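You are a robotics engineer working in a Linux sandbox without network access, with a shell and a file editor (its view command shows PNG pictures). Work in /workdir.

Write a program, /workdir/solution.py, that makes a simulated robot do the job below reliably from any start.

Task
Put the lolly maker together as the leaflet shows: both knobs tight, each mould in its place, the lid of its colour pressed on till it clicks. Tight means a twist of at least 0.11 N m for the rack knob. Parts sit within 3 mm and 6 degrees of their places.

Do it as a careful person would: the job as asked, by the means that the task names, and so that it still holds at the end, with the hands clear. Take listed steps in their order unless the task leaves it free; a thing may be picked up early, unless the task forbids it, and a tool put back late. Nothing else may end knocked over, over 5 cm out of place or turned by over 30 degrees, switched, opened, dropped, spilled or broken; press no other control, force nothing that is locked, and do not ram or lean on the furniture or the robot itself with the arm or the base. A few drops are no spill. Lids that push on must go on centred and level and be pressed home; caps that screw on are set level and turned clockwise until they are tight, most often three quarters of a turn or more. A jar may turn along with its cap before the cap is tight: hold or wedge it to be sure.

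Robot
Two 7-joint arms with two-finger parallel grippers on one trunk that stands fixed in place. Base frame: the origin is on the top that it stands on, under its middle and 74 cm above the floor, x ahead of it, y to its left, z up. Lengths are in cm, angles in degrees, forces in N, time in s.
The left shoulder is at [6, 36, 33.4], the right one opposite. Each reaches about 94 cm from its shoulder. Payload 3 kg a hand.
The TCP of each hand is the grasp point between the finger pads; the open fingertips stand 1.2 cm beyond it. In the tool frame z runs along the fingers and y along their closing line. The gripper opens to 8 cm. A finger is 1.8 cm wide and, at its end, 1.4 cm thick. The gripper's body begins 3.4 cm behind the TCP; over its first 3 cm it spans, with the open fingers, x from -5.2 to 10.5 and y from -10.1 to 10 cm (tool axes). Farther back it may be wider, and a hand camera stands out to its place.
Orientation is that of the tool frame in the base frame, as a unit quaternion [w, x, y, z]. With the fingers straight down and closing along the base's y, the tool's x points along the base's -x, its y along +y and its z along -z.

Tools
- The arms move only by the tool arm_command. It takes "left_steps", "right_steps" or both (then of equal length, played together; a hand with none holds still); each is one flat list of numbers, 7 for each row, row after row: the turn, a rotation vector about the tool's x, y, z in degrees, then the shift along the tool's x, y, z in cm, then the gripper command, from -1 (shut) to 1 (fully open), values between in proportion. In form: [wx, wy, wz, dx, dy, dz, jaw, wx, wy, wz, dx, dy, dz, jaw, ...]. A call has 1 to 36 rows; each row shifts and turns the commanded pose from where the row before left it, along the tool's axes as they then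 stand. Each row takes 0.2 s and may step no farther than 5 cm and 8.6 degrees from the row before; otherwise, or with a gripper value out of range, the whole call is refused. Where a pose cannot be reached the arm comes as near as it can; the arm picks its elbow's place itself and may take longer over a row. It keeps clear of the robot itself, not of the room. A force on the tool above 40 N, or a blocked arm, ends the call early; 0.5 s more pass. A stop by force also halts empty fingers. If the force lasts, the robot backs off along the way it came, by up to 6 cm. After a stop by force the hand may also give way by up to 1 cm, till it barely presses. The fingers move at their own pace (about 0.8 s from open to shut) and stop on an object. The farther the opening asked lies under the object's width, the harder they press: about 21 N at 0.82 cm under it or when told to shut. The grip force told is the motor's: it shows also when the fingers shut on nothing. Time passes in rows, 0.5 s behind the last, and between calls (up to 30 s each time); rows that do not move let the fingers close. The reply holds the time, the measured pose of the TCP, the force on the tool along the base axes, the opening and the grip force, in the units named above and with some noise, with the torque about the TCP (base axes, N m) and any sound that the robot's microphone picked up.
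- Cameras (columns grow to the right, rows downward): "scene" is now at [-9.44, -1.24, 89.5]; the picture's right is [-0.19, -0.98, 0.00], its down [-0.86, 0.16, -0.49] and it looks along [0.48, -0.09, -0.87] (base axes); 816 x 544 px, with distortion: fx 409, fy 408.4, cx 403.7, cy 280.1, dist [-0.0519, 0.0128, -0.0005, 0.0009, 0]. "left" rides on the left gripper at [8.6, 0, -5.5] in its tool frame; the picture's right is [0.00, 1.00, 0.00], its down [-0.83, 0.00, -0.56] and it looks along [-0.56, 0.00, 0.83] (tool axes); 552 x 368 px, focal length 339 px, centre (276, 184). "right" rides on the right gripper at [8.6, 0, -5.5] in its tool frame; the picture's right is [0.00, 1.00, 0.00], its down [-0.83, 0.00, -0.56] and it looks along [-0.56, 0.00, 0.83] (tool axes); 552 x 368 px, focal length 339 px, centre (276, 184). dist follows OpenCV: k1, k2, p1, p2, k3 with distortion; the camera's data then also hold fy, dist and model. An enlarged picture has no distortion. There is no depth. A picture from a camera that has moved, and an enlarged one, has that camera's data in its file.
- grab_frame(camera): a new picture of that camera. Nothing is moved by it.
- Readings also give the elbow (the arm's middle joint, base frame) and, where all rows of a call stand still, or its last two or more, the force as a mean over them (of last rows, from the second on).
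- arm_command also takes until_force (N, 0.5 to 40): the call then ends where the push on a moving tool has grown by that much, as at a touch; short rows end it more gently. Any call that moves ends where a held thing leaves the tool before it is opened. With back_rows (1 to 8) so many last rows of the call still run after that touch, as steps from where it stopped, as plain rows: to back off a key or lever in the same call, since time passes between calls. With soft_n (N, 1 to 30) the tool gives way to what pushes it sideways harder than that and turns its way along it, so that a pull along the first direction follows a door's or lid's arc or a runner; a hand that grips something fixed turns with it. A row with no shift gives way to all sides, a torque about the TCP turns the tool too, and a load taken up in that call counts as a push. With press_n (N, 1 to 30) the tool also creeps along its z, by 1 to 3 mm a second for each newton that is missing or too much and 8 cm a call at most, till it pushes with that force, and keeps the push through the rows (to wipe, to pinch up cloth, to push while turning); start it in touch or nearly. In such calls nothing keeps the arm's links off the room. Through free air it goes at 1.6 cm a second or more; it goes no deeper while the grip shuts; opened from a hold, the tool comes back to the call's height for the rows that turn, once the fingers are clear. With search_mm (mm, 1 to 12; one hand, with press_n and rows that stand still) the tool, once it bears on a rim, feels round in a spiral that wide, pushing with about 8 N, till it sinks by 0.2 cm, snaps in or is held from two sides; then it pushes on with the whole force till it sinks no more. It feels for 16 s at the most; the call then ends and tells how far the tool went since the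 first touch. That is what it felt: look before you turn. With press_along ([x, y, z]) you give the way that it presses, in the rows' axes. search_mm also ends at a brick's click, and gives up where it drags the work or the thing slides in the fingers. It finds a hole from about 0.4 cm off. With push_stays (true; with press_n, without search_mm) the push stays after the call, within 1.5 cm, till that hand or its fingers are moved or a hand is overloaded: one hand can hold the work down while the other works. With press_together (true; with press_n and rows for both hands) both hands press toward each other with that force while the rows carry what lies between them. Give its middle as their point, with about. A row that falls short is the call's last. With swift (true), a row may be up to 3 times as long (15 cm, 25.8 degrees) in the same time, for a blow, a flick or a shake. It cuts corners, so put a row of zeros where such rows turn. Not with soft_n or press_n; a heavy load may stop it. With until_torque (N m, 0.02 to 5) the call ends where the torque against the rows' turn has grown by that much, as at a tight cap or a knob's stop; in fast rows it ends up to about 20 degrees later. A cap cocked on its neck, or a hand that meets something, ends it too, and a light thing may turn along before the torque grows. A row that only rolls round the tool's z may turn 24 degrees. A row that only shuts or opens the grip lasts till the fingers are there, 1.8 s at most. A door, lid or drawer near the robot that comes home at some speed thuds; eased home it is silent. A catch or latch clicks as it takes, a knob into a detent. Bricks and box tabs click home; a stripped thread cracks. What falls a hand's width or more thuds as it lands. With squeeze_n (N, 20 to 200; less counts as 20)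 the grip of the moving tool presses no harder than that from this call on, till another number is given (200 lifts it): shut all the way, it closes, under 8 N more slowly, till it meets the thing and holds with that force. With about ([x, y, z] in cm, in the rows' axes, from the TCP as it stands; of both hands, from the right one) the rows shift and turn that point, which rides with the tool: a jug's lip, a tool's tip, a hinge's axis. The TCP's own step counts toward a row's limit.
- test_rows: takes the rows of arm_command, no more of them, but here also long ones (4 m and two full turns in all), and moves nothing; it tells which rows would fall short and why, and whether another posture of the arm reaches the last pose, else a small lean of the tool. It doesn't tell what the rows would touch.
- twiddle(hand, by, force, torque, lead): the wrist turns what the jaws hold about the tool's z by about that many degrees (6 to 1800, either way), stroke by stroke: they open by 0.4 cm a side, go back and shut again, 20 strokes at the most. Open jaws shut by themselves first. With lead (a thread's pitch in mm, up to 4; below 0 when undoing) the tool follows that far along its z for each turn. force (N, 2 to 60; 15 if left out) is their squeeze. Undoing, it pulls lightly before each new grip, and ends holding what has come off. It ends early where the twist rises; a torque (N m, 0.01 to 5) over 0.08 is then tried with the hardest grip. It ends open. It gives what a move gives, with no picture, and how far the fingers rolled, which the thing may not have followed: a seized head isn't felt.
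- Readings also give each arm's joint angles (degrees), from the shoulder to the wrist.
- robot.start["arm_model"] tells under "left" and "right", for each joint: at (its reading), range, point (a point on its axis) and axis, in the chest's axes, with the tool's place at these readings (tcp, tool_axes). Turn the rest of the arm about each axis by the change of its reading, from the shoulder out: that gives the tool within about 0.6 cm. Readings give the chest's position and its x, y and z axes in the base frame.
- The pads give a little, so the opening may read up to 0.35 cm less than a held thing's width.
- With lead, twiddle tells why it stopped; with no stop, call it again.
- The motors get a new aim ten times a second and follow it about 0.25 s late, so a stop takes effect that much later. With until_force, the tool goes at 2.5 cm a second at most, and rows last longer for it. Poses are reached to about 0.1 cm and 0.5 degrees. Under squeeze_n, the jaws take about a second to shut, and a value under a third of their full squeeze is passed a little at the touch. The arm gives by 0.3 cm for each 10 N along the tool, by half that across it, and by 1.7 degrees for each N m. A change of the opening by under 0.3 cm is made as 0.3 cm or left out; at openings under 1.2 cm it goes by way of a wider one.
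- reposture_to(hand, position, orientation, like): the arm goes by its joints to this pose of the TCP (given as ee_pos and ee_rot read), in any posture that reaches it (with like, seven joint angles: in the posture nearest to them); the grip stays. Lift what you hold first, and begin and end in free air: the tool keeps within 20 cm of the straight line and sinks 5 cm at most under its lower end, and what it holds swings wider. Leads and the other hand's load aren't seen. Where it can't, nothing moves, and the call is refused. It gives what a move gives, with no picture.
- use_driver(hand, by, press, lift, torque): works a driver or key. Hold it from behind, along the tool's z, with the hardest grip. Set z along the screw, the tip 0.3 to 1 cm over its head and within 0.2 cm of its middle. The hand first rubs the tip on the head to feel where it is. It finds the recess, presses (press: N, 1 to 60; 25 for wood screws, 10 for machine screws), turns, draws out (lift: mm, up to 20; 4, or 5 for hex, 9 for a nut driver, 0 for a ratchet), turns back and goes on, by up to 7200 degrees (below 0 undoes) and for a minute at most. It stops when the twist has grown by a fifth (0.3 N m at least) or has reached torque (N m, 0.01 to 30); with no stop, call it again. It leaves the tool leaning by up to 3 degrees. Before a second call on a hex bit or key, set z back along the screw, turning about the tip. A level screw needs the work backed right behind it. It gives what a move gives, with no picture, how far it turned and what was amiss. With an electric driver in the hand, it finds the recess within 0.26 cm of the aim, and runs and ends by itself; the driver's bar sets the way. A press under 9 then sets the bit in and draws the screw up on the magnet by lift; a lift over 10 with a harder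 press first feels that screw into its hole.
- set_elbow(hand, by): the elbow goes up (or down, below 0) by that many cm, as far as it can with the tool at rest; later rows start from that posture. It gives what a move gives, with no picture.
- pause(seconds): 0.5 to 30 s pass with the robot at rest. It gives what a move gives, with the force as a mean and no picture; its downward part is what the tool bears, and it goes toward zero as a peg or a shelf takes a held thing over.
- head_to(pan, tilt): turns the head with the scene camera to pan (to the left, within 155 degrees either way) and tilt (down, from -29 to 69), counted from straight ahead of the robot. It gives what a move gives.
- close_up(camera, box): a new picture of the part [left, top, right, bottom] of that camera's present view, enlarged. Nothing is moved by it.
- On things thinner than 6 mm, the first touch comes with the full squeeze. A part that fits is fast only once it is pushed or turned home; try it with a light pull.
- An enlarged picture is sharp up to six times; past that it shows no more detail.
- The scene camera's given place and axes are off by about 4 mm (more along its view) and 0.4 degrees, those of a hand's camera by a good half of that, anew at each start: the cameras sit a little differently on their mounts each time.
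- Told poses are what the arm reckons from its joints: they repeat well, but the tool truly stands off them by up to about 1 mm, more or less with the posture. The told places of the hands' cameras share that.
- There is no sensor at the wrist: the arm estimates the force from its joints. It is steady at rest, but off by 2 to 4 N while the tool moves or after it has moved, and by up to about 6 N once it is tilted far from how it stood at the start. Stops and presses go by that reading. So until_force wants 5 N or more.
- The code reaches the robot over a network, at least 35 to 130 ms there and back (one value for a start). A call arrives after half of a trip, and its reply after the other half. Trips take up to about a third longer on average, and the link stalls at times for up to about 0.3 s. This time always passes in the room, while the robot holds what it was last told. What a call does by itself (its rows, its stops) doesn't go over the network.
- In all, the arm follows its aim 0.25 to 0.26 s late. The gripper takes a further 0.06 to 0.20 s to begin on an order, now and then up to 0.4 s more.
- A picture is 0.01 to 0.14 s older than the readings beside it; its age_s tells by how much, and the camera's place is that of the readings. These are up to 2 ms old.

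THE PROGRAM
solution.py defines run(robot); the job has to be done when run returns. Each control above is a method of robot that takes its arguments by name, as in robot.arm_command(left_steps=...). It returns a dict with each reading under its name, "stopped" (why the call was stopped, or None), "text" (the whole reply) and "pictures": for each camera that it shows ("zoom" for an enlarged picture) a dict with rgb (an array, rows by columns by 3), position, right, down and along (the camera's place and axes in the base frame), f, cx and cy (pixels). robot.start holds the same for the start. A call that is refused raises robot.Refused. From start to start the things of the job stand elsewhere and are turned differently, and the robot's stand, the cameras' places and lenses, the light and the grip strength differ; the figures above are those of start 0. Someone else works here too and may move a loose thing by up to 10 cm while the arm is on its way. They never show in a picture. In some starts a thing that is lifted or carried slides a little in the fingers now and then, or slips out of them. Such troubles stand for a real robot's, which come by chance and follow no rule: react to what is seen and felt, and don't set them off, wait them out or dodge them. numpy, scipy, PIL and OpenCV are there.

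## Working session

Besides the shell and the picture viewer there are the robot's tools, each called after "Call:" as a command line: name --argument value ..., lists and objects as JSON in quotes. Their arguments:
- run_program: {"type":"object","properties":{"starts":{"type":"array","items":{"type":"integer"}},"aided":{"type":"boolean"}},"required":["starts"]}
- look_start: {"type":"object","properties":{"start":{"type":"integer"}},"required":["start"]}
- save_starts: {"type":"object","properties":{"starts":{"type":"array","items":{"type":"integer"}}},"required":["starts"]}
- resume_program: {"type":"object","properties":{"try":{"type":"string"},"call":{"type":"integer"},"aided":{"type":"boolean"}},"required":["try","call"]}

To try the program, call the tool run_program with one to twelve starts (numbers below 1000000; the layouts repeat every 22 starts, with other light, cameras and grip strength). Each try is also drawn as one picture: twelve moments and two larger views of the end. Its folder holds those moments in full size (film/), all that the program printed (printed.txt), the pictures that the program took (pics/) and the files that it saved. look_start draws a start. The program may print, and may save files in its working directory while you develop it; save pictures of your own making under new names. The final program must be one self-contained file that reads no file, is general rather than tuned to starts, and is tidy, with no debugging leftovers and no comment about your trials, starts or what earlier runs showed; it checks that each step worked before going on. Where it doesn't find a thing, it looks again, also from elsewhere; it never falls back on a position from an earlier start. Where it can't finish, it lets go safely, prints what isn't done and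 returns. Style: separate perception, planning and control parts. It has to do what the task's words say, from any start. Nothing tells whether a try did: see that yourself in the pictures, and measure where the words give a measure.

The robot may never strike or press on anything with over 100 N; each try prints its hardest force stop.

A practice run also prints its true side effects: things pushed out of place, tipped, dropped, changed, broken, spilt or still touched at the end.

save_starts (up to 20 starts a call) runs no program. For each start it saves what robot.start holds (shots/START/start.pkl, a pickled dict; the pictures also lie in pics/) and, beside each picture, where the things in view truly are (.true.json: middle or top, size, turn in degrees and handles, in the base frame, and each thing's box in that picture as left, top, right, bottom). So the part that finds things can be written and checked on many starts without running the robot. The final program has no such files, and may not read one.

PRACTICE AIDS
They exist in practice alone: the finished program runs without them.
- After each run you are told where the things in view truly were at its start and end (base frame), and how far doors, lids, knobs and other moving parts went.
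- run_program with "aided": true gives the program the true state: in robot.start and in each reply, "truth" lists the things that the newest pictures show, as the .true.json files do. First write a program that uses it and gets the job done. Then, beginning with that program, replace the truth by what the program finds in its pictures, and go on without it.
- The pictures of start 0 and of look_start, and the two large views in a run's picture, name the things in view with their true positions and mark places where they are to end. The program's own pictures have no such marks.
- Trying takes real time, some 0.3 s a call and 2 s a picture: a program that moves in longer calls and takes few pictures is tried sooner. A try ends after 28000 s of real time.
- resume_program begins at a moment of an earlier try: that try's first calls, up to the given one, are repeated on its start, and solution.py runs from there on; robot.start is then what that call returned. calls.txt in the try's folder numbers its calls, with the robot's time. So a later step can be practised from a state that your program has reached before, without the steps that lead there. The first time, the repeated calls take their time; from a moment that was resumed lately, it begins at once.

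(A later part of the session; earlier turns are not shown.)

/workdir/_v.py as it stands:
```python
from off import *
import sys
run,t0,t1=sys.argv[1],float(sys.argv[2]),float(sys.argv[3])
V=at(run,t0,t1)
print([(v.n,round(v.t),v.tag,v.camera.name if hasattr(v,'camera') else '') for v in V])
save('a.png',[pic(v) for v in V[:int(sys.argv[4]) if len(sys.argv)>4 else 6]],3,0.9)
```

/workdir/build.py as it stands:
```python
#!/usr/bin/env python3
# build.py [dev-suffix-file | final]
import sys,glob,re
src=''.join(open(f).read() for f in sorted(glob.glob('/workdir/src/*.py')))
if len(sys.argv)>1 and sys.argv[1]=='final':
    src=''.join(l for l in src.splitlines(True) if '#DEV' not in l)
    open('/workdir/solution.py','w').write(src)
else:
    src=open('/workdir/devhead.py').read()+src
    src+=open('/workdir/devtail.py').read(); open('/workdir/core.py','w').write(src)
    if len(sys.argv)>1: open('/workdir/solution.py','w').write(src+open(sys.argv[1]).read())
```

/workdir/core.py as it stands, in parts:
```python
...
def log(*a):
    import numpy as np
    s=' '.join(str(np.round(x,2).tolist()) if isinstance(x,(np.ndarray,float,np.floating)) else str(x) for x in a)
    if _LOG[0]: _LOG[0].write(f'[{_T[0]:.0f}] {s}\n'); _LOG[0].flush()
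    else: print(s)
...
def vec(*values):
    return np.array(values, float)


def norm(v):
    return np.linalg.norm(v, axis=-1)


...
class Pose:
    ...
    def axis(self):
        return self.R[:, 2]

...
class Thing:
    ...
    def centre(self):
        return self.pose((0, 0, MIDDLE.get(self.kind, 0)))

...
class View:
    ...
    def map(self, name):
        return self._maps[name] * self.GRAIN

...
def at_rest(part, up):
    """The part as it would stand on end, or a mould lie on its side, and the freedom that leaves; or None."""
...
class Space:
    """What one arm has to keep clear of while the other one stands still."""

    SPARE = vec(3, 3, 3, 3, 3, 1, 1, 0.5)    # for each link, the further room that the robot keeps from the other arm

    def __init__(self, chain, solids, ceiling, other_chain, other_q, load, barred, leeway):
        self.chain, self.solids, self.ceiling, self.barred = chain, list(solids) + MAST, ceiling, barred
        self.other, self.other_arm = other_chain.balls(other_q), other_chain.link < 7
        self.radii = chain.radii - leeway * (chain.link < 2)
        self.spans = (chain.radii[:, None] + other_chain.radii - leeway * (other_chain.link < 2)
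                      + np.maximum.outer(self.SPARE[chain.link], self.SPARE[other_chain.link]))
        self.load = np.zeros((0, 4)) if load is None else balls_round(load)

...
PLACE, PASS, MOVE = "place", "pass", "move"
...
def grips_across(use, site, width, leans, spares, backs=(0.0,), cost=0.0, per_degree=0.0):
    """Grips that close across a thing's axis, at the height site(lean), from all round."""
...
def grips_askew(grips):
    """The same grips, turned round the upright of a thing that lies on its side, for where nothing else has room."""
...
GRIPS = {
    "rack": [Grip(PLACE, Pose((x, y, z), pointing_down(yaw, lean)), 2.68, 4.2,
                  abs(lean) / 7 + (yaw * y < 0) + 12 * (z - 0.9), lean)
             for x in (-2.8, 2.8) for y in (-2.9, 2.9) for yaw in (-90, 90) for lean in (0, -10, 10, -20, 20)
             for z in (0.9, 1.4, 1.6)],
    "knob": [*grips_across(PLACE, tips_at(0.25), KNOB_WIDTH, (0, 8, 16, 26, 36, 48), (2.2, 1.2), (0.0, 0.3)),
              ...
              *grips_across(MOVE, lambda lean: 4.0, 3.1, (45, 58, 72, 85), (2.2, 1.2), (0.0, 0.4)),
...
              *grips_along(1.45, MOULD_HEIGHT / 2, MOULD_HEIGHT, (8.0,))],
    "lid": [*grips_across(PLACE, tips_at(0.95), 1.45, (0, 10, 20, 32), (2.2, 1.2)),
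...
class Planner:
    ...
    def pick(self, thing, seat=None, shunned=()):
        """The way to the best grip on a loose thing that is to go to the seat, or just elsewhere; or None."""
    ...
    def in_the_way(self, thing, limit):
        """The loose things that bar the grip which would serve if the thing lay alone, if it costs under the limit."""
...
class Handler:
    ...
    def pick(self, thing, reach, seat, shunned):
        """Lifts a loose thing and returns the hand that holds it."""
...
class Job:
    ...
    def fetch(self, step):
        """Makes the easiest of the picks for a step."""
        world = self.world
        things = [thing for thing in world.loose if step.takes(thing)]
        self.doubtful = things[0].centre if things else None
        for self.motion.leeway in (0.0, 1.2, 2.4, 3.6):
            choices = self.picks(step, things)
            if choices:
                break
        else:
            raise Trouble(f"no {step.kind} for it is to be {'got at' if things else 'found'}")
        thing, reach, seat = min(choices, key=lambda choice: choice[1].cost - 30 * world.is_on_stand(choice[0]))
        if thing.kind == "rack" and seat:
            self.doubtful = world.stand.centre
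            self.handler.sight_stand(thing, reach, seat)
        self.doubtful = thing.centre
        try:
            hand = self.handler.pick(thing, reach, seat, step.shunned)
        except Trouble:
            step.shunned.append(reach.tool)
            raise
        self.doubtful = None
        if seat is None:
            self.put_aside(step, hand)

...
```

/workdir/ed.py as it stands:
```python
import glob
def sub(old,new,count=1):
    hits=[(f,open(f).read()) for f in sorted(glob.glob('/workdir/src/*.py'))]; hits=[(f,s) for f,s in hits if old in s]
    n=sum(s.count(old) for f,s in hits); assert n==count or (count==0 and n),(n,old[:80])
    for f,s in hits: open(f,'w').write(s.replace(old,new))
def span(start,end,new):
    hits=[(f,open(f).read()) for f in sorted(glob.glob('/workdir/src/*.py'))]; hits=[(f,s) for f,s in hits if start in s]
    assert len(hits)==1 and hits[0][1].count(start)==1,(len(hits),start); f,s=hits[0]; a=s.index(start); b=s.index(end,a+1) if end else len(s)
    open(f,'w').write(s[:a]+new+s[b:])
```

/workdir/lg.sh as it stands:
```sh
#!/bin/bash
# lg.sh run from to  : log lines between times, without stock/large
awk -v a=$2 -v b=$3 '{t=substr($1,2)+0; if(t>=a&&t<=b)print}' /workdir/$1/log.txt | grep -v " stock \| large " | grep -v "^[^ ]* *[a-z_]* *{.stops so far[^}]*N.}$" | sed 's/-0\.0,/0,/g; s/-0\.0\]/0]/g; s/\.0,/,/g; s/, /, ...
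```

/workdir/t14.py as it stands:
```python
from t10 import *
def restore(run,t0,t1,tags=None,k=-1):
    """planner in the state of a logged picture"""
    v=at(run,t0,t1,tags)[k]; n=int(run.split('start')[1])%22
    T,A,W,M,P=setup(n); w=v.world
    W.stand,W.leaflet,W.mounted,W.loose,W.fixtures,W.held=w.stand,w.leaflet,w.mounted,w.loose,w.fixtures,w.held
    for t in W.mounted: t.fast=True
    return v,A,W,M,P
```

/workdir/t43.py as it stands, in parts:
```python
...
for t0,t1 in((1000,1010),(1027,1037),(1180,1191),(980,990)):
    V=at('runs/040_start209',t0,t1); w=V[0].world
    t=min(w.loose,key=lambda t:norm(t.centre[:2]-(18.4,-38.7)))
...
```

Call:
run_program --starts '[209,58,48,51]'

```text
start 209: the program ran to its end; ended at 728 s after 469 calls; force stops 0; side effects: none; picture: runs/041_start209/film.png
truly, at the start (base frame, cm): lolly stand middle [43.8, 8.2, 3.0], turned 23.0 degrees; mould rack middle [22.3, -17.3, 2.2], turned 45.0 degrees; red lolly mould middle [29.0, -27.9, 4.1], turned -64.0 degrees; yellow lolly mould middle [24.5, -0.9, 3.3], turned 132.0 degrees; green lolly mould middle [18.5, -38.7, 1.5], turned 146.0 degrees; green lolly mould middle [44.3, -15.1, 3.3], turned -140.0 degrees; red lolly mould middle [28.4, -35.9, 4.1], turned -61.0 degrees; yellow lolly mould middle [55.1, -6.4, 3.3], turned -157.0 degrees; rack knob middle [81.3, 10.7, 0.8], turned -131.0 degrees; rack knob middle [69.0, -0.7, 0.8], turned 23.0 degrees; red lolly lid middle [71.4, 22.6, 5.5], turned 45.0 degrees; yellow lolly lid middle [70.3, 13.6, 3.1], turned 114.0 degrees; green lolly lid middle [71.4, 33.2, 5.5], turned 45.0 degrees; green lolly lid middle [78.8, 21.8, 3.1], turned 126.0 degrees; red lolly lid middle [66.1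, 27.9, 5.5], turned 45.0 degrees; yellow lolly lid middle [76.7, 27.9, 5.5], turned 45.0 degrees
truly, at the end (base frame, cm): lolly stand middle [43.8, 8.2, 3.0], turned 23.0 degrees; mould rack middle [56.5, 41.1, 0.8], turned -45.0 degrees; red lolly mould middle [47.5, 62.1, 3.3], turned 70.0 degrees; yellow lolly mould middle [24.5, -0.9, 3.3], turned 132.0 degrees; green lolly mould middle [35.7, 55.4, 3.3], turned -140.0 degrees; green lolly mould middle [44.3, -15.1, 3.3], turned -140.0 degrees; red lolly mould middle [68.7, 53.0, 3.3], turned -32.0 degrees; yellow lolly mould middle [55.1, -6.4, 3.3], turned -157.0 degrees; rack knob middle [81.3, 10.7, 0.8], turned -131.0 degrees; rack knob middle [69.0, -0.7, 0.8], turned 23.0 degrees; red lolly lid middle [71.4, 22.6, 5.5], turned 45.0 degrees; yellow lolly lid middle [70.3, 13.6, 3.1], turned 114.0 degrees; green lolly lid middle [71.4, 33.2, 5.5], turned 45.0 degrees; green lolly lid middle [78.8, 21.8, 3.1], turned 126.0 degrees; red lolly lid middle [66.1, 27.9, 5.5], turned 45.0 degrees; yellow lolly lid middle [76.7, 27.9, 5.5], turned 45.0 degrees
Trouble the green mould slipped out of the right hand
Trouble the green mould slipped out of the left hand
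lying left 0

start 58: the program ran to its end; ended at 383 s after 297 calls; force stops 0; side effects: none; picture: runs/041_start58/film.png
truly, at the start (base frame, cm): lolly stand middle [46.5, 5.7, 3.0], turned 33.0 degrees; mould rack middle [22.4, -15.5, 2.2], turned 45.0 degrees; red lolly mould middle [26.6, -28.2, 4.1], turned -48.0 degrees; yellow lolly mould middle [49.7, -10.4, 3.3], turned -156.0 degrees; green lolly mould middle [19.5, -38.8, 1.5], turned 133.0 degrees; green lolly mould middle [42.0, -29.8, 1.5], turned 41.0 degrees; red lolly mould middle [38.6, -32.7, 1.5], turned 71.0 degrees; yellow lolly mould middle [41.7, -17.4, 4.1], turned -104.0 degrees; rack knob middle [66.0, 12.7, 1.6], turned 77.0 degrees; rack knob middle [80.6, 24.2, 1.6], turned 85.0 degrees; red lolly lid middle [74.0, 21.9, 5.4], turned 51.0 degrees; yellow lolly lid middle [78.9, 41.3, 1.8], turned -14.0 degrees; green lolly lid middle [71.4, 33.2, 5.5], turned 45.0 degrees; green lolly lid middle [63.2, 49.9, 2.3], turned 38.0 degrees; red lolly lid middle [66.1, 27.9, 5.5], turned 45.0 degrees; yellow lolly lid middle [76.7, 27.9, 5.5], turned 45.0 degrees
truly, at the end (base frame, cm): lolly stand middle [46.5, 5.7, 3.0], turned 33.0 degrees; mould rack middle [22.4, -15.5, 2.2], turned 45.0 degrees; red lolly mould middle [53.1, 38.2, 3.3], turned -105.0 degrees; yellow lolly mould middle [49.7, -10.4, 3.3], turned -156.0 degrees; green lolly mould middle [55.9, -3.9, 1.5], turned 87.0 degrees; green lolly mould middle [42.0, -29.8, 1.5], turned 41.0 degrees; red lolly mould middle [38.6, -32.7, 1.5], turned 71.0 degrees; yellow lolly mould middle [41.7, -17.4, 4.1], turned -104.0 degrees; rack knob middle [66.0, 12.7, 1.6], turned 77.0 degrees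; rack knob middle [80.6, 24.2, 1.6], turned 85.0 degrees; red lolly lid middle [74.0, 21.9, 5.4], turned 51.0 degrees; yellow lolly lid middle [78.9, 41.3, 1.8], turned -14.0 degrees; green lolly lid middle [71.4, 33.2, 5.5], turned 45.0 degrees; green lolly lid middle [63.2, 49.9, 2.3], turned 38.0 degrees; red lolly lid middle [66.1, 27.9, 5.5], turned 45.0 degrees; yellow lolly lid middle [76.7, 27.9, 5.5], turned 45.0 degrees
lying left 0

start 48: the program ran to its end; ended at 315 s after 269 calls; force stops 0; side effects: none; picture: runs/041_start48/film.png
truly, at the start (base frame, cm): lolly stand middle [43.0, 5.9, 3.0], turned 36.0 degrees; mould rack middle [22.5, -16.4, 2.2], turned 44.0 degrees; red lolly mould middle [28.3, -24.0, 4.1], turned 44.0 degrees; yellow lolly mould middle [56.7, 0.2, 3.3], turned -33.0 degrees; green lolly mould middle [19.3, -42.2, 1.5], turned 78.0 degrees; green lolly mould middle [35.5, -26.1, 4.1], turned 44.0 degrees; red lolly mould middle [54.6, -17.1, 3.3], turned 46.0 degrees; yellow lolly mould middle [40.4, -20.3, 4.1], turned -9.0 degrees; rack knob middle [76.8, 8.6, 1.2], turned 148.0 degrees; rack knob middle [86.4, 32.6, 0.8], turned -24.0 degrees; red lolly lid middle [71.2, 14.7, 3.1], turned -152.0 degrees; yellow lolly lid middle [80.7, 23.8, 3.0], turned 146.0 degrees; green lolly lid middle [71.4, 33.2, 5.5], turned 45.0 degrees; green lolly lid middle [70.0, 42.4, 2.3], turned -36.0 degrees; red lolly lid middle [66.1, 27.9, 5.5], turned 45.0 degrees; yellow lolly lid middle [76.7, 27.9, 5.5], turned 45.0 degrees
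truly, at the end (base frame, cm): lolly stand middle [43.0, 5.9, 3.0], turned 36.0 degrees; mould rack middle [22.5, -16.4, 2.2], turned 44.0 degrees; red lolly mould middle [28.3, -24.0, 4.1], turned 44.0 degrees; yellow lolly mould middle [56.7, 0.2, 3.3], turned -33.0 degrees; green lolly mould middle [53.7, 38.5, 3.3], turned -108.0 degrees; green lolly mould middle [35.5, -26.1, 4.1], turned 44.0 degrees; red lolly mould middle [54.6, -17.1, 3.3], turned 46.0 degrees; yellow lolly mould middle [40.4, -20.3, 4.1], turned -9.0 degrees; rack knob middle [76.8, 8.6, 1.2], turned 148.0 degrees; rack knob middle [86.4, 32.6, 0.8], turned -24.0 degrees; red lolly lid middle [71.2, 14.7, 3.1], turned -152.0 degrees; yellow lolly lid middle [80.7, 23.8, 3.0], turned 146.0 degrees; green lolly lid middle [71.4, 33.2, 5.5], turned 45.0 degrees; green lolly lid middle [70.0, 42.4, 2.3], turned -36.0 degrees; red lolly lid middle [66.1, 27.9, 5.5], turned 45.0 degrees; yellow lolly lid middle [76.7, 27.9, 5.5], turned 45.0 degrees
lying left 0

start 51: the program ran to its end; ended at 302 s after 244 calls; force stops 0; side effects: none; picture: runs/041_start51/film.png
truly, at the start (base frame, cm): lolly stand middle [40.9, 3.8, 3.0], turned 45.0 degrees; mould rack middle [22.3, -17.3, 2.2], turned 45.0 degrees; red lolly mould middle [28.1, -24.9, 4.1], turned 45.0 degrees; yellow lolly mould middle [55.2, -4.0, 3.3], turned 87.0 degrees; green lolly mould middle [50.7, -15.0, 3.3], turned -180.0 degrees; red lolly mould middle [29.5, -39.6, 3.3], turned 79.0 degrees; yellow lolly mould middle [44.6, -30.0, 1.5], turned -122.0 degrees; rack knob middle [62.7, -7.2, 0.8], turned 6.0 degrees; rack knob middle [85.8, 17.1, 1.0], turned 150.0 degrees; red lolly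 lid middle [74.6, 19.6, 3.1], turned -150.0 degrees; yellow lolly lid middle [68.4, 13.0, 3.1], turned 166.0 degrees; green lolly lid middle [71.4, 33.2, 5.5], turned 45.0 degrees; green lolly lid middle [66.5, 48.2, 1.7], turned -61.0 degrees; red lolly lid middle [66.1, 27.9, 5.5], turned 45.0 degrees; yellow lolly lid middle [76.7, 27.9, 5.5], turned 45.0 degrees; lolly maker leaflet middle [25.9, 19.9, 13.3], turned 49.0 degrees
truly, at the end (base frame, cm): lolly stand middle [40.9, 3.8, 3.0], turned 45.0 degrees; mould rack middle [22.3, -17.3, 2.2], turned 45.0 degrees; red lolly mould middle [28.1, -24.9, 4.1], turned 45.0 degrees; yellow lolly mould middle [55.2, -4.0, 3.3], turned 87.0 degrees; green lolly mould middle [55.1, 37.8, 3.3], turned 104.0 degrees; green lolly mould middle [50.7, -15.0, 3.3], turned -180.0 degrees; red lolly mould middle [29.5, -39.6, 3.3], turned 79.0 degrees; yellow lolly mould middle [44.6, -30.0, 1.5], turned -122.0 degrees; rack knob middle [62.7, -7.2, 0.8], turned 6.0 degrees; rack knob middle [85.8, 17.1, 1.0], turned 150.0 degrees; red lolly lid middle [74.6, 19.6, 3.1], turned -150.0 degrees; yellow lolly lid middle [68.4, 13.0, 3.1], turned 166.0 degrees; green lolly lid middle [71.4, 33.2, 5.5], turned 45.0 degrees; green lolly lid middle [66.5, 48.2, 1.7], turned -61.0 degrees; red lolly lid middle [66.1, 27.9, 5.5], turned 45.0 degrees; yellow lolly lid middle [76.7, 27.9, 5.5], turned 45.0 degrees
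lying left 0
```

```bash
cd /workdir; grep ORACLE runs/041_start209/log.txt | sed 's/, /,/g; s/   */ /g; s/: row.*; no clear posture reaches the last pose from here/ NO/; s/degrees about.*//' | cut -c1-250 | head -45; ./lg.sh runs/041_start209 200 730 200 | grep -v "ORACLE\|stand \|test \|rack \[" | head -80
```

```text
[233] ORACLE left -115 3.1 5.63 [19.45,-37.12,1.93] [-0.37,-0.32,-0.87] [43.0,68.0,41.0,84.0,-18.0,30.0,-68.0] room -1.16 mar 31.24 
[233] ORACLE left -115 3.1 6.43 [19.45,-37.12,1.93] [-0.42,-0.24,-0.88] [44.0,69.0,41.0,80.0,-15.0,38.0,-81.0] room -0.19 mar 30.08 
[233] ORACLE left -115 3.1 5.63 [19.58,-36.91,2.37] [-0.37,-0.32,-0.87] [42.0,67.0,42.0,85.0,-19.0,30.0,-67.0] room -1.07 mar 31.84 
[233] ORACLE left -115 3.1 6.43 [19.58,-36.91,2.37] [-0.42,-0.24,-0.88] [43.0,68.0,42.0,80.0,-16.0,38.0,-81.0] room -0.09 mar 30.66 
[233] ORACLE left 125 3.1 5.63 [19.49,-37.04,1.87] [-0.49,-0.4,-0.78] [57.0,60.0,23.0,84.0,36.0,31.0,74.0] room -1.27 mar 39.45 row 2 (row 2: the arm would meet the robot's body; short by 4.4 cm and 2.0 degrees; no clear posture reaches the last pose
[233] ORACLE left 125 3.1 6.43 [19.49,-37.04,1.87] [-0.55,-0.3,-0.78] [56.0,62.0,23.0,79.0,28.0,41.0,70.0] room -1.75 mar 36.75 row 2 (row 2: the arm would meet the robot's body; short by 5.0 cm and 2.0 degrees; no clear posture reaches the last pose
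[233] ORACLE left 125 3.1 5.63 [19.66,-36.78,2.26] [-0.49,-0.4,-0.78] [57.0,59.0,23.0,85.0,36.0,31.0,74.0] room -1.08 mar 40.23 row 2 (row 2: the arm would meet the robot's body; short by 3.5 cm and 2.0 degrees; no clear posture reaches the last pose
[233] ORACLE left 125 3.1 6.43 [19.66,-36.78,2.26] [-0.55,-0.3,-0.78] [58.0,61.0,20.0,79.0,32.0,42.0,68.0] room -1.54 mar 38.37 row 2 (row 2: the arm would meet the robot's body; short by 4.4 cm and 2.0 degrees; no clear posture reaches the last pose
[233] ORACLE left 135 3.1 5.63 [19.74,-36.66,2.12] [-0.59,-0.48,-0.65] [50.0,62.0,30.0,85.0,43.0,32.0,63.0] room -0.6 mar 36.64 
[233] ORACLE left 135 3.1 6.43 [19.74,-36.66,2.12] [-0.67,-0.35,-0.66] [50.0,65.0,29.0,78.0,34.0,44.0,62.0] room 0.13 mar 33.93 
[233] ORACLE right -100 2.8 5.0 [19.36,-37.26,1.5] [-0.13,-0.21,-0.97] [44.0,25.0,-9.0,167.0,135.0,-2.0,24.0] room -1.49 mar 6.55  NO)
[233] ORACLE right -100 2.8 5.0 [19.4,-37.19,1.84] [-0.13,-0.21,-0.97] [43.0,24.0,-7.0,168.0,135.0,-3.0,23.0] room -1.35 mar 6.41  NO)
[233] ORACLE right -100 2.8 4.0 [19.36,-37.26,1.5] [-0.13,-0.21,-0.97] [44.0,25.0,-9.0,167.0,135.0,-2.0,24.0] room -1.49 mar 6.55  NO)
[233] ORACLE right -100 2.8 4.0 [19.4,-37.19,1.84] [-0.13,-0.21,-0.97] [43.0,24.0,-7.0,168.0,135.0,-3.0,23.0] room -1.35 mar 6.41  NO)
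[233] ORACLE right 100 2.8 5.0 [19.36,-37.26,1.5] [-0.13,-0.21,-0.97] [48.0,24.0,-10.0,169.0,127.0,-1.0,-145.0] room -1.49 mar 4.52  NO)
[233] ORACLE right 100 2.8 5.0 [19.4,-37.19,1.84] [-0.13,-0.21,-0.97] [46.0,23.0,-8.0,170.0,127.0,-2.0,-146.0] room -1.35 mar 4.44  NO)
[233] ORACLE right 100 2.8 4.0 [19.36,-37.26,1.5] [-0.13,-0.21,-0.97] [48.0,24.0,-10.0,169.0,127.0,-1.0,-145.0] room -1.49 mar 4.52  NO)
[233] ORACLE right 100 2.8 4.0 [19.4,-37.19,1.84] [-0.13,-0.21,-0.97] [46.0,23.0,-8.0,170.0,127.0,-2.0,-146.0] room -1.35 mar 4.44  NO)
[233] ORACLE right 130 2.8 5.0 [19.51,-37.01,1.72] [-0.37,-0.59,-0.71] [-17.0,18.0,27.0,171.0,-58.0,47.0,14.0] room 0.83 mar 3.36  NO)
[233] ORACLE right 130 2.8 4.0 [19.51,-37.01,1.72] [-0.37,-0.59,-0.71] [-17.0,18.0,27.0,171.0,-58.0,47.0,14.0] room 0.83 mar 3.36  NO)
[233] ORACLE right 125 3.1 5.63 [19.49,-37.04,1.87] [-0.49,-0.4,-0.78] [-44.0,19.0,42.0,171.0,-56.0,45.0,21.0] room 0.6 mar 2.68  NO; it does with the tool turned by [-9.0,12.0,0.0] 
[233] ORACLE right 125 3.1 6.43 [19.49,-37.04,1.87] [-0.55,-0.3,-0.78] [99.0,42.0,-56.0,170.0,57.0,49.0,-49.0] room 1.75 mar 3.94  NO; it does with the tool turned by [-7.0,13.0,-1.0] 
[233] ORACLE right 125 3.1 5.63 [19.66,-36.78,2.26] [-0.49,-0.4,-0.78] [-47.0,19.0,46.0,171.0,-55.0,46.0,20.0] room 0.3 mar 2.58  NO; it does with the tool turned by [-9.0,12.0,0.0] 
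[233] ORACLE right 125 3.1 6.43 [19.66,-36.78,2.26] [-0.55,-0.3,-0.78] [102.0,42.0,-58.0,170.0,57.0,51.0,-49.0] room 1.96 mar 3.94  NO; it does with the tool turned by [-7.0,13.0,-1.0] 
[233] ORACLE right 135 3.1 5.63 [19.74,-36.66,2.12] [-0.59,-0.48,-0.65] [-8.0,18.0,17.0,167.0,-36.0,49.0,11.0] room 2.9 mar 7.25 
[233] ORACLE right 135 3.1 6.43 [19.74,-36.66,2.12] [-0.67,-0.35,-0.66] [-22.0,19.0,25.0,166.0,-33.0,50.0,15.0] room 3.63 mar 8.23 
[233] ORACLE right -60 3.5 7.63 [17.44,-39.83,2.57] [0.06,0.3,-0.95] [98.0,-23.0,-130.0,170.0,139.0,-2.0,-97.0] room -1.82 mar 3.65  NO)
[233] ORACLE right -45 3.5 7.63 [17.69,-39.88,2.06] [-0.17,0.65,-0.74] [42.0,37.0,-60.0,171.0,75.0,67.0,-21.0] room 0.03 mar 3.13  NO)
[233] ORACLE right -45 3.5 7.63 [17.52,-40.16,2.44] [-0.17,0.65,-0.74] [46.0,40.0,-63.0,171.0,76.0,72.0,-22.0] room -0.03 mar 3.03  NO)
[233] ORACLE right 60 3.5 6.83 [17.76,-39.77,2.15] [-0.03,0.44,-0.9] [-47.0,31.0,-19.0,167.0,-116.0,-20.0,-41.0] room -2.49 mar 6.94  NO)
[233] ORACLE right 60 3.5 6.83 [17.65,-39.96,2.6] [-0.03,0.44,-0.9] [-46.0,30.0,-20.0,167.0,-119.0,-21.0,-39.0] room -2.25 mar 7.14  NO)
[233] ORACLE right 60 3.5 7.63 [17.44,-39.83,2.57] [0.06,0.3,-0.95] [-83.0,24.0,47.0,169.0,147.0,-3.0,72.0] room -1.82 mar 5.39  NO)
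[233] ORACLE right 0.0 6.6 8.0 [18.86,-38.74,2.92] [-0.26,0.08,-0.96] [-46.0,27.0,48.0,166.0,123.0,-18.0,-89.0] room -1.8 mar 7.52  NO)
[233] ORACLE right 0.0 6.6 8.0 [18.55,-38.53,2.97] [-0.04,-0.06,-1.0] [-5.0,13.0,-15.0,171.0,-153.0,2.0,-14.0] room 0.17 mar 3.0  NO; it does with the tool turned by [-7.0,29.0,-2.0] 
[209] mounted 0 loose 15
[233] STEP
[257] joint [22.22,-17.3,1.74] tilt 0.0 sup 0.87
[262] advance left short [-0.03,-0.02,0.04] force [-0.7,0.6,0.7]
[263] closed left gap 2.67 for 2.68 force [1,0.2,-0.1]
[266] held [-0.01,0,-0.13] [-0.27,0.92,0.06] sup 0.96 0.26 gap 2.67
[266] set down left [60.55,41.17,1.42]
[286] advance left short [0.01,0.05,-0.05] force [-0.7,1.1,3.8]
[311] mounted 0 loose 15
[311] STEP
[311] pick red mould [28.26,-35.9,4.1] tilt 0.0 left place -20 3.35 5.35 cost 6.87 [44.2,57.93,38.12,69.56,-13.23,62.1,-89.92]
[330] confirm red mould [28.26,-35.9,4.1] shift 0.09 sup 0.92 1.0 share 0.86
[330] joint [28.28,-35.82,4.11] tilt 0.0 sup 0.93
[334] advance left short [-0.04,0,0.0] force [-2.1,0.1,0.1]
[336] closed left gap 3.47 for 3.35 force [-2.1,-0.1,0.5]
[338] held [0.02,-0.01,0.06] [-0.14,-0.85,0.05] sup 1.0 0.46 gap 3.47
[338] set down left [68.52,53.08,6.0]
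[358] advance left short [-0.02,0.01,0.05] force [-1.8,0.4,0.5]
[382] mounted 0 loose 15
[382] STEP
[382] pick red mould [28.94,-27.87,4.09] tilt 0.0 left place 0 3.35 5.35 cost 4.97 [32.2,47.38,46.43,94.48,-40,56.05,-130.79]
[405] confirm red mould [28.94,-27.87,4.09] shift 0.07 sup 1.0 1.0 share 0.84
[405] joint [28.93,-27.84,4.1] tilt 0.0 sup 0.98
[409] advance left short [0.03,-0.03,0] force [-0.1,0.1,0.9]
[411] closed left gap 3.54 for 3.35 force [0.1,0.9,-0.1]
[413] held [0,0.01,0.06] [0.03,0.29,0.01] sup 1.0 0.52 gap 3.54
[413] set down left [47.53,62.13,5.76]
[432] advance left short [0.02,0.07,0.01] force [1,1.5,1.3]
[457] mounted 0 loose 15
[457] STEP
[457] pick green mould [18.49,-38.63,1.52] tilt 85.6 right move 135 3.1 6.43 cost 30.08 [64.44,-27.31,-60.63,170.17,-31.15,80.36,14.53]
[480] reposture refused [33.9,-23.2,-41,148.5,-21,82.9,3.2] [64.44,-27.31,-60.63,170.17,-31.15,80.36,14.53] reposture_to was refused: it found no way there; nothing moved
[483] posture differs [64.44,-27.31,-60.63,170.17,-31.15,80.36,14.53] [42.5,-18.7,-34.4,171.2,-21,75.1,4.9]
[484] confirm green mould [18.49,-38.63,1.52] shift 0.11 sup 0.99 1.0 share 0.67
[484] joint [18.49,-38.69,1.52] tilt 85.6 sup 0.97
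[490] advance right short [0.04,0.02,-0.01] force [-0.4,-0.2,-0.7]
[491] closed right gap 2.65 for 3.1 force [-0.3,-0.1,0.0]
[494] held [-2.74,-0.02,1.67] [-0.36,-67.47,0.15] sup 1.0 0.61 gap 2.53
[494] set down right [44.51,-5.56,7.56]
[498] reposture_to STOP stopped (right hand): the held thing left the tool {'heard': 'thud,thud'}
[498] TROUBLE the green mould slipped out of the right hand
[502] mounted 0 loose 14
[502] missing 1 sweep False []
[502] mounted 0 loose 14
[502] missing 1 sweep True [[18.53,-34.88,0.0],[33.53,-14.88,0.0],[53.53,0.12,0.0],[53.53,40.12,0.0],[53.53,65.12,0.0],[84.32,35.38,0.0],[28.53,46,0.0],[33.85,9.81,0.0],[69.47,14.49,0.0],[71.75,51.55,
[633] mounted 0 loose 15
[633] STEP
[633] pick green mould [21.97,-31.29,2.32] tilt 85.6 left place -45 3.35 5.35 cost 11.61 [44.62,38.84,27.3,102.47,37.81,39.49,72.21]
[673] confirm green mould [21.97,-31.29,2.32] shift 0.11 sup 0.99 1.0 share 0.82
[673] joint [21.95,-31.23,2.32] tilt 85.6 sup 0.97
[679] advance left short [0.04,0.02,0.02] force [-1,0,0.8]
[680] closed left gap 3.56 for 3.35 force [-1.5,1.1,0.8]
[684] held [-0.03,0.02,-0.03] [0.12,-0.58,-0.11] sup 1.0 0.52 gap 3.56
[684] set down left [35.5,56.12,5.55]
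[698] STOP row 17 (left hand): the held thing left the tool 
[698] TROUBLE the green mould slipped out of the left hand
[720] mounted 0 loose 15
```

```bash
cd /workdir && python - <<'EOF'
import re,glob
for f in sorted(glob.glob('runs/041_*/log.txt')):
    R={}
    for l in open(f):
        if 'ORACLE' in l:
            h=l.split()[2]; room=float(re.search(r'room (\S+)',l).group(1)); mar=float(re.search(r'mar (\S+)',l).group(1))
            v='no' if 'no clear posture' in l else 'other' if 'row' in l.split('mar')[1] else 'ok'
            R.setdefault((h,v),[]).append(round(room,1))
    print(f)
    for k in sorted(R): print('  ',k,sorted(set(R[k])))
EOF
for s in 58 48 51; do ./lg.sh runs/041_start$s 190 730 200 | grep "pick\|closed\|held\|refused\|STOP\|TROUB\|set down"; done; ./lg.sh runs/041_start209 684 730 200
```

```text
runs/041_start209/log.txt
   ('left', 'no') [-1.8, -1.5, -1.3, -1.1]
   ('left', 'ok') [-1.2, -1.1, -0.6, -0.2, -0.1, 0.1]
   ('right', 'no') [-2.5, -2.2, -1.8, -1.5, -1.4, 0.0, 0.2, 0.3, 0.6, 0.8, 1.8, 2.0]
   ('right', 'ok') [2.9, 3.6]
runs/041_start48/log.txt
   ('left', 'ok') [-1.4, -1.2, 1.0]
   ('right', 'no') [0.2, 0.3, 1.3, 1.5, 2.0, 2.3]
   ('right', 'ok') [-1.8, -1.7, -1.5, -0.9, 0.1, 0.2, 2.9, 3.0, 3.8, 4.0, 4.1, 4.7, 4.8, 4.9, 5.0, 5.1, 5.2, 5.4, 5.6, 5.7, 5.8, 6.1, 6.2, 7.0, 7.1]
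   ('right', 'other') [-1.1, -0.9, 2.4, 2.5]
runs/041_start51/log.txt
   ('left', 'no') [-2.4, -0.9]
   ('left', 'ok') [-0.5]
   ('right', 'no') [-2.0, -1.9, -1.0, -0.3, -0.2, 0.0, 0.7, 1.6, 1.7, 1.8, 2.1, 2.7]
   ('right', 'ok') [0.6, 2.1, 2.2, 2.6, 2.7, 2.9, 3.0, 3.2, 3.5, 3.6, 3.7, 3.8, 3.9, 4.0, 4.3, 4.5, 4.7, 6.6, 6.8]
runs/041_start58/log.txt
   ('left', 'no') [-2.4, -2.3, -2.2, -1.8, -1.6, -1.1]
   ('left', 'ok') [-0.6, -0.3, -0.2, 0.0, 0.8, 0.9, 1.1, 1.6]
   ('right', 'no') [-1.8, -1.3, -1.0, -0.9, 1.0, 1.1, 1.2]
   ('right', 'ok') [2.9, 3.1, 3.2, 3.3, 3.5, 5.0]
   ('right', 'other') [-1.8, -1.6]
[217] pick red mould [26.56,-28.14,4.1] tilt 0.0 left place -10 3.35 5.35 cost 5.49 [36.14,40.46,38.55,102.92,-24.38,40.22,-38.92]
[246] closed left gap 3.43 for 3.35 force [-2.5,0.7,-1.8]
[248] held [-0.03,0.02,-0.19] [-0.03,1,0.03] sup 1.0 0.5 gap 3.43
[248] set down left [53.13,38.19,5.65]
[264] STOP row 26 (left hand): force 
[296] pick green mould [19.5,-38.73,1.52] tilt 85.6 right pass 130 2.8 5.0 cost 20.24 [-15.21,-12.65,46.22,164.02,-4.82,67.3,-15.96]
[326] closed right gap 2.87 for 2.8 force [-3.4,0.2,-2.0]
[330] held [-0.07,0.02,-0.05] [0.01,-0.66,-0.01] sup 0.97 0.54 gap 2.87
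[330] set down right [57.9,-3.85,2.13]
[213] pick green mould [19.38,-42.16,1.53] tilt 85.6 right place -45 3.35 5.35 cost 12.51 [27.48,-27.09,-60.03,168.39,-22.2,71.24,19.13]
[240] closed right gap 3.58 for 3.35 force [1.7,2.2,3.6]
[243] held [-0.01,0.02,-0.01] [0.15,0.15,-0.12] sup 1.0 0.53 gap 3.58
[243] set down right [53.69,38.42,5.58]
[215] pick green mould [17.81,-42.81,1.53] tilt 85.6 right place -45 3.35 5.35 cost 23.42 [-49.8,-0.26,31.8,171.33,-12.45,49.21,-3.15]
[235] closed right gap 3.47 for 3.35 force [-0.7,-2.1,-1.4]
[237] held [-0.05,0.01,-0.05] [-0.25,-1.04,0.27] sup 1.0 0.53 gap 3.47
[237] set down right [54.92,37.58,5.74]
[684] held [-0.03,0.02,-0.03] [0.12,-0.58,-0.11] sup 1.0 0.52 gap 3.56
[684] set down left [35.5,56.12,5.55]
[698] STOP row 17 (left hand): the held thing left the tool 
[698] TROUBLE the green mould slipped out of the left hand
[720] stand [0.01,-0.13,0] 0.07 sup 0.97 1.0
[720] rack [56.57,40.96,0.35] 2.08 0.81
[720] mounted 0 loose 15
```

```bash
cd /workdir && cat > _e.py <<'EOF'
from ed import *
sub('''    SPARE = vec(3, 3, 3, 3, 3, 1, 1, 0.5)    # for each link, the further room that the robot keeps from the other arm
''','''    SPARE = vec(1.2, 1.2, 3, 3, 3, 1, 1, 0.5)    # for each link, the further room that it keeps from the other arm
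''')
sub("for self.motion.leeway in (0.0, 1.2, 2.4, 3.6):","for self.motion.leeway in (0.0, 1.2, 2.4):")
sub('''              *grips_askew(grips_across(MOVE, lambda lean: 1.8, 3.1, (115, 125, 135), (1.2,), (0.6, 1.1))),
              *grips_askew(grips_across(MOVE, lambda lean: 4.4, 3.5, (45, 60), (1.2,), (0.6, 1.1))),
''','''              *grips_askew(grips_across(MOVE, lambda lean: 1.8, 3.1, (115, 130), (1.2,), (0.3, 0.6))),
              *grips_askew(grips_across(MOVE, lambda lean: 1.8, 3.1, (135,), (1.2,), (1.0,), 6.0)),
              *grips_askew(grips_across(MOVE, lambda lean: 4.4, 3.5, (45, 60), (1.2,), (0.6,))),
''')
EOF
python _e.py && ./build.py d0.py && cat > t42.py <<'EOF'
from t14 import *
v,A,W,M,P=restore('runs/040_start209',1000,1010)
t0=min(W.loose,key=lambda t:norm(t.centre[:2]-(18.4,-38.7))); t=at_rest(t0,1)[0]; W.loose[W.loose.index(t0)]=t
import time
for alone in (0,1):
  if not alone: print([str(x) for x in P.in_the_way(t,99)])
  if alone: W.loose=[t]
  for M.leeway in (0,1.2):
    t0=time.time(); r=P.pick(t); print(alone,M.leeway,r and (r.hand,r.grip.use,r.grip.lean,r.grip.width,round(r.gap,1),round(r.cost,1),r.way.round(1),r.tool.p,r.tool.axis.round(2),r.q.round()),round(time.time()-t0,1))
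print({k:len(g) for k,g in GRIPS.items()})
EOF
OMP_NUM_THREADS=1 python t42.py | grep -v "^ *test"; for s in 200 203 210 214 219; do echo == $s; grep -n "TROUBLE" runs/040_start$s/log.txt | cut -c1-120; done
```

```text
['red mould']
0 0 None 2.2
0 1.2 ('left', 'move', -115, 3.1, 5.6, np.float64(30.6), array([0.6, 0. , 0.8]), array([ 19.35, -37.16,   1.94]), array([-0.37, -0.32, -0.87]), array([ 36.,  59.,  46.,  81., -14.,  43., -71.])) 2.4
1 0 ('right', 'move', 130, 3.1, 5.6, np.float64(32.5), array([0.3, 0.5, 0.8]), array([ 19.41, -37.05,   1.84]), array([-0.53, -0.45, -0.72]), array([-12., -14.,  42., 165.,  -0.,  68., -11.])) 2.9
1 1.2 ('right', 'pass', 130, 2.8, 5.0, np.float64(22.2), array([0.3, 0.5, 0.8]), array([ 19.41, -37.06,   1.73]), array([-0.37, -0.59, -0.71]), array([-17., -21.,  58., 168.,   0.,  65., -26.])) 2.8
{'rack': 120, 'knob': 2784, 'mould': 4896, 'lid': 6528}
== 200
222:[529] TROUBLE the right hand has missed the knob 
== 203
235:[499] TROUBLE the stand is not where it was 
== 210
== 214
45:[249] TROUBLE the rack slipped out of the left hand 
453:[898] TROUBLE the yellow mould slipped out of the right hand 
== 219
241:[520] TROUBLE the left hand has missed the knob 
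```

```bash
cd /workdir && ./lg.sh runs/040_start200 485 600 170 | grep -v rolled | head -60; echo; ./lg.sh runs/040_start203 480 540 170 | grep -v rolled | head -40
```

```text
[497] closed right gap 2.44 for 2.64 force [1.8,0.6,-0.2]
[512] closed right gap 2.44 for 2.64 force [0.6,0.7,-0.7]
[525] closed right gap 0.0 for 2.64 force [1.6,0.1,0.1]
[529] TROUBLE the right hand has missed the knob 
[563] stand [0.01,-0.08,0.0] 0.28 sup 0.12 0.77
[563] mounted 1 loose 14
[563] STEP the left knob
[577] stand [0.06,0,0] -0.03 sup 0.96 0.51
[581] advance left short [0.02,-0.01,0.04] force [0.1,-0.6,-1.3]
[582] closed left gap 2.54 for 2.64 force [-1.3,-0.3,1.3]
[582] screw right [10.7,5.16,45.35,138.57,-5.97,37.96,-12.83] [-26.46,29.88,54.83,125.85,-37.3,42.23,-112.62]
[588] stand [-0.13,-0.01,0] 0.35 sup 0.85 0.72
[597] advance right short [-0.03,-0.05,0.05] force [-0.2,0.5,-0.7]
[598] closed right gap 2.52 for 2.64 force [0.2,-0.6,1.1]

[482] confirm knob [79.92,11.56,1.05] shift 0.08 sup 0.91 1.0 share 0.79
[482] joint [79.91,11.55,1.11] tilt 34.82 sup 0.95
[487] advance left short [-0.04,0.01,-0.07] force [0.9,1,2.6]
[488] closed left gap 2.41 for 2.64 force [1,1,2.6]
[491] held [0.03,0,0.04] [0.02,0.01,-0.01] sup 0.97 0.38 gap 2.41
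[491] STEP the right knob
[491] place left [51.91,8.64,6.6] tilt 36.01 4.04 cost 1.19 [16.12,26.2,7,110.71,23.96,70.82,-146.23]
[499] stand [0.23,0.22,-0.01] 0.84 sup 0.29 0.66
[499] TROUBLE the stand is not where it was 
[522] stand [0.32,0.01,-0.01] 1.07 sup 0.32 0.55
[522] mounted 2 loose 12
[522] STEP the right knob
[522] place left [53.44,10.11,6.6] tilt 36.01 4.04 cost 1.31 [2.25,33.12,23.62,102.07,5.14,78.67,-151.37]
[534] stand [-0.08,0.04,-0.01] 0.31 sup 0.89 0.71
[534] held [0,0,0] [0,0.38,0] sup 0.95 0.24 gap 2.41
[538] advance left short [0.02,-0.06,-0.03] force [0.8,1.1,2.8]
[538] stand [0.04,0.07,0.0] -0.28 sup 0.58 0.66
[538] held [-0.01,0,0] [-0.01,-2.01,0.0] sup 0.85 0.22 gap 2.41
```

```bash
cd /workdir && ./lg.sh runs/040_start219 478 560 170 | grep -v rolled | head -50; for s in 200 203 210 214 217 219; do echo == $s; grep "  stand \[" runs/040_start$s/log.txt | python -c "
import sys,re
for l in sys.stdin:
    m=re.search(r'^\[(\d+)\].*stand \[(.*?), (.*?), .*?\] (\S+) sup (\S+) (\S+)',l)
    x,y,a=map(float,m.group(2,3,4))
    if (x*x+y*y)**.5>.45 or abs(a)>2.5: print(l.strip())
"; done
```

```text
[479] closed right gap 2.6 for 2.64 force [0.6,1.3,1.0]
[482] closed right gap 2.6 for 2.64 force [-0.4,0.2,-0.7]
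[485] closed right gap 2.46 for 2.64 force [0.8,1,2.8]
[488] stand [-0.07,-0.07,0.01] -1.54 sup 0.66 0.46
[488] seated knob [0,0.03,0.23] tilt 0.63 sup 0.99 0.79
[492] STEP the right knob
[492] pick knob [80.11,14.58,1.55] tilt 0.0 left place 0 2.64 4.84 cost 3.96 [21.27,54.89,-8.34,63.12,7.68,62.49,-63.35]
[510] confirm knob [80.11,14.58,1.55] shift 0.01 sup 1.0 1.0 share 0.62
[510] joint [80.11,14.57,1.55] tilt 0.0 sup 1.0
[514] advance left short [0.05,0.02,0.03] force [1.2,-0.7,1.2]
[516] closed left gap 0.0 for 2.64 force [1.2,-0.7,1.1]
[520] TROUBLE the left hand has missed the knob 
[532] stand [0.08,0.1,0.0] 1.07 sup 0.97 0.85
[532] mounted 2 loose 13
[532] STEP the right knob
[532] pick knob [81.38,21.47,1.55] tilt 0.0 left place 0 2.64 4.84 cost 3.76 [14.77,53.68,-6.07,65.07,5.56,61.52,-7.82]
[544] confirm knob [81.38,21.47,1.55] shift 0.03 sup 1.0 1.0 share 0.84
[544] joint [81.36,21.46,1.55] tilt 0.0 sup 0.99
[548] advance left short [0.01,-0.07,0.04] force [0.7,-1.8,-0.2]
[550] closed left gap 2.46 for 2.64 force [0.5,-2.1,-0.1]
[553] held [-0.01,0.01,0.07] [0.02,0.06,0] sup 0.91 0.56 gap 2.44
[553] STEP the right knob
[553] place left [53.17,12.28,6.32] tilt 0.06 4.04 cost 1.27 [21.5,13.55,5.11,131.9,-2.12,34.56,-8.84]
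[558] stand [0.03,-0.02,0] -0.22 sup 0.97 0.35
[558] held [0,0,-0.02] [0.02,0.07,0] sup 1.0 0.55 gap 2.44
== 200
== 203
== 210
[497]   stand [0.92, 0.96, -0.0] -0.19 sup 0.97 0.78
== 214
[367]   stand [-1.21, 0.8, -0.01] 8.9 sup 0.88 0.3
== 217
== 219
[295]   stand [0.55, -0.25, -0.01] -2.2 sup 0.91 0.48
```

```bash
cd /workdir && ./lg.sh runs/040_start200 495 600 170 | head -50; grep -n "" runs/040_start200/calls.txt | awk '{t=$0} /5[12][0-9]\.[0-9]/' | cut -c1-200 | head -20; python _v.py runs/040_start200 520 565 6
```

```text
[497] closed right gap 2.44 for 2.64 force [1.8,0.6,-0.2]
[498] rolled 2.44 [-0.02,0,0.03] [1.1,0,2.4] [-0.9,0.1,-3.0] 0.01 [-13,31,54,141,-54,30,-101.0]
[498] rolled 2.44 [-0.02,-0.02,0.03] [1.3,0.3,0.2] [-0.7,-0.2,-3.0] -0.16 [-10,29,51,142,-51,28,-85.0]
[499] rolled 2.44 [-0.02,-0.01,0.02] [0.4,-1,-0.1] [-0.6,-0.1,-3.1] -0.08 [-7,27,48,142,-48,27,-70.0]
[500] rolled 2.44 [-0.02,-0.01,0.02] [-0.7,-2,1.9] [-0.5,-0.2,-3.1] 0.09 [-3,25,45,143,-44,25,-54.0]
[501] rolled 2.44 [0,-0.03,0.01] [-0.6,0.3,0.5] [-0.6,-0.2,-3.1] 0.04 [0,24,42,143,-41,24,-38.0]
[502] rolled 2.44 [0.03,-0.06,0.05] [-0.8,1.5,1.9] [-0.6,-0.2,-3.1] -0.17 [4,22,38,144,-37,22,-23.0]
[503] rolled 2.44 [0.03,-0.04,0.04] [1.8,0.1,4.1] [-1,0.2,-2.6] 0.01 [8,21,35,144,-34,22,-7.0]
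[504] rolled 2.44 [0.01,-0.01,0.04] [3,1.8,0.5] [-0.9,0,-3.0] -0.08 [10,21,33,144,-32,21,9.0]
[505] rolled 2.44 [0,0.02,0.02] [2.3,2.4,0.6] [-0.7,-0.4,-3.0] -0.09 [14,20,29,144,-28,20,25.0]
[506] rolled 2.44 [0.01,0.01,0.02] [1.8,-0.4,0.2] [-1.2,-0.1,-2.9] -0.03 [18,19,26,144,-24,20,40.0]
[506] rolled 2.44 [0.01,0,0.0] [-0.7,0.8,-2.3] [-1,-0.2,-3.0] -0.09 [22,18,22,145,-21,20,56.0]
[507] rolled 2.44 [0.02,-0.01,0.0] [0.8,1.4,0.7] [-0.9,-0.2,-3.0] -0.08 [26,18,19,145,-18,19,71.0]
[512] closed right gap 2.44 for 2.64 force [0.6,0.7,-0.7]
[513] rolled 2.44 [0.06,-0.05,0.03] [1.6,0.6,1.4] [-0.8,-0.1,-3.0] -0.17 [-15,33,55,141,-56,32,-109.0]
[514] rolled 2.44 [-0.01,-0.02,0.02] [0,1.1,0.7] [-1,0.2,-2.4] -0.11 [-12,30,53,141,-53,30,-93.0]
[515] rolled 2.44 [0,-0.04,0.02] [-0.5,-0.3,0.8] [-0.8,0,-2.8] -0.06 [-9,28,50,142,-50,28,-77.0]
[516] rolled 2.44 [0.01,-0.06,0.02] [-0.2,-0.3,2.8] [-0.8,0,-2.6] -0.02 [-6,26,47,142,-47,26,-61.0]
[517] rolled 2.44 [0.02,-0.06,0.01] [-0.1,0.6,1.9] [-0.7,-1.3,-2.5] -0.06 [-2,25,44,143,-43,25,-46.0]
[518] rolled 2.44 [-0.01,-0.01,0.01] [0,3,2.5] [0.2,-1,-2.2] 0.07 [2,23,40,143,-40,23,-30.0]
[518] rolled 2.44 [-0.04,0.01,-0.01] [-1.3,0.9,-0.3] [1.7,-2.3,-2.6] 0.22 [5,22,37,144,-36,22,-15.0]
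[519] rolled 2.44 [-0.07,0.05,-0.01] [-2.3,1.6,1.3] [2.3,-1.5,-2.5] 0.5 [9,21,34,144,-33,22,0.0]
[520] rolled 2.56 [-0.03,0.04,-0.01] [-1.4,0.5,1.0] [2.4,-1.7,-2.2] 0.29 [13,20,31,144,-28,21,15.0]
[525] closed right gap 0.0 for 2.64 force [1.6,0.1,0.1]
[529] TROUBLE the right hand has missed the knob 
[563] stand [0.01,-0.08,0.0] 0.28 sup 0.12 0.77
[563] mounted 1 loose 14
[563] STEP the left knob
[577] stand [0.06,0,0] -0.03 sup 0.96 0.51
[581] advance left short [0.02,-0.01,0.04] force [0.1,-0.6,-1.3]
[582] closed left gap 2.54 for 2.64 force [-1.3,-0.3,1.3]
[582] screw right [10.7,5.16,45.35,138.57,-5.97,37.96,-12.83] [-26.46,29.88,54.83,125.85,-37.3,42.23,-112.62]
[588] stand [-0.13,-0.01,0] 0.35 sup 0.85 0.72
[597] advance right short [-0.03,-0.05,0.05] force [-0.2,0.5,-0.7]
[598] closed right gap 2.52 for 2.64 force [0.2,-0.6,1.1]
377:377 511.1 s arm_command
378:378 512.3 s arm_command
379:379 513.2 s arm_command
380:380 514.0 s arm_command
381:381 514.9 s arm_command
382:382 515.8 s arm_command
383:383 516.6 s arm_command
384:384 517.6 s arm_command
385:385 518.5 s arm_command
386:386 519.3 s arm_command
387:387 520.2 s arm_command
388:388 521.2 s arm_command
389:389 523.5 s arm_command
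390:390 524.8 s arm_command
391:391 526.2 s arm_command
392:392 528.7 s arm_command
393:393 529.9 s arm_command
1077:1077 1512.5 s reposture_to
1078:1078 1514.3 s reposture_to
1079:1079 1515.3 s reposture_to
[(56, 539, 'survey', 'right'), (57, 544, 'survey', 'right'), (58, 550, 'survey', 'scene'), (59, 550, 'survey', 'scene'), (60, 557, 'survey', 'left'), (61, 563, 'survey', 'left')]
```

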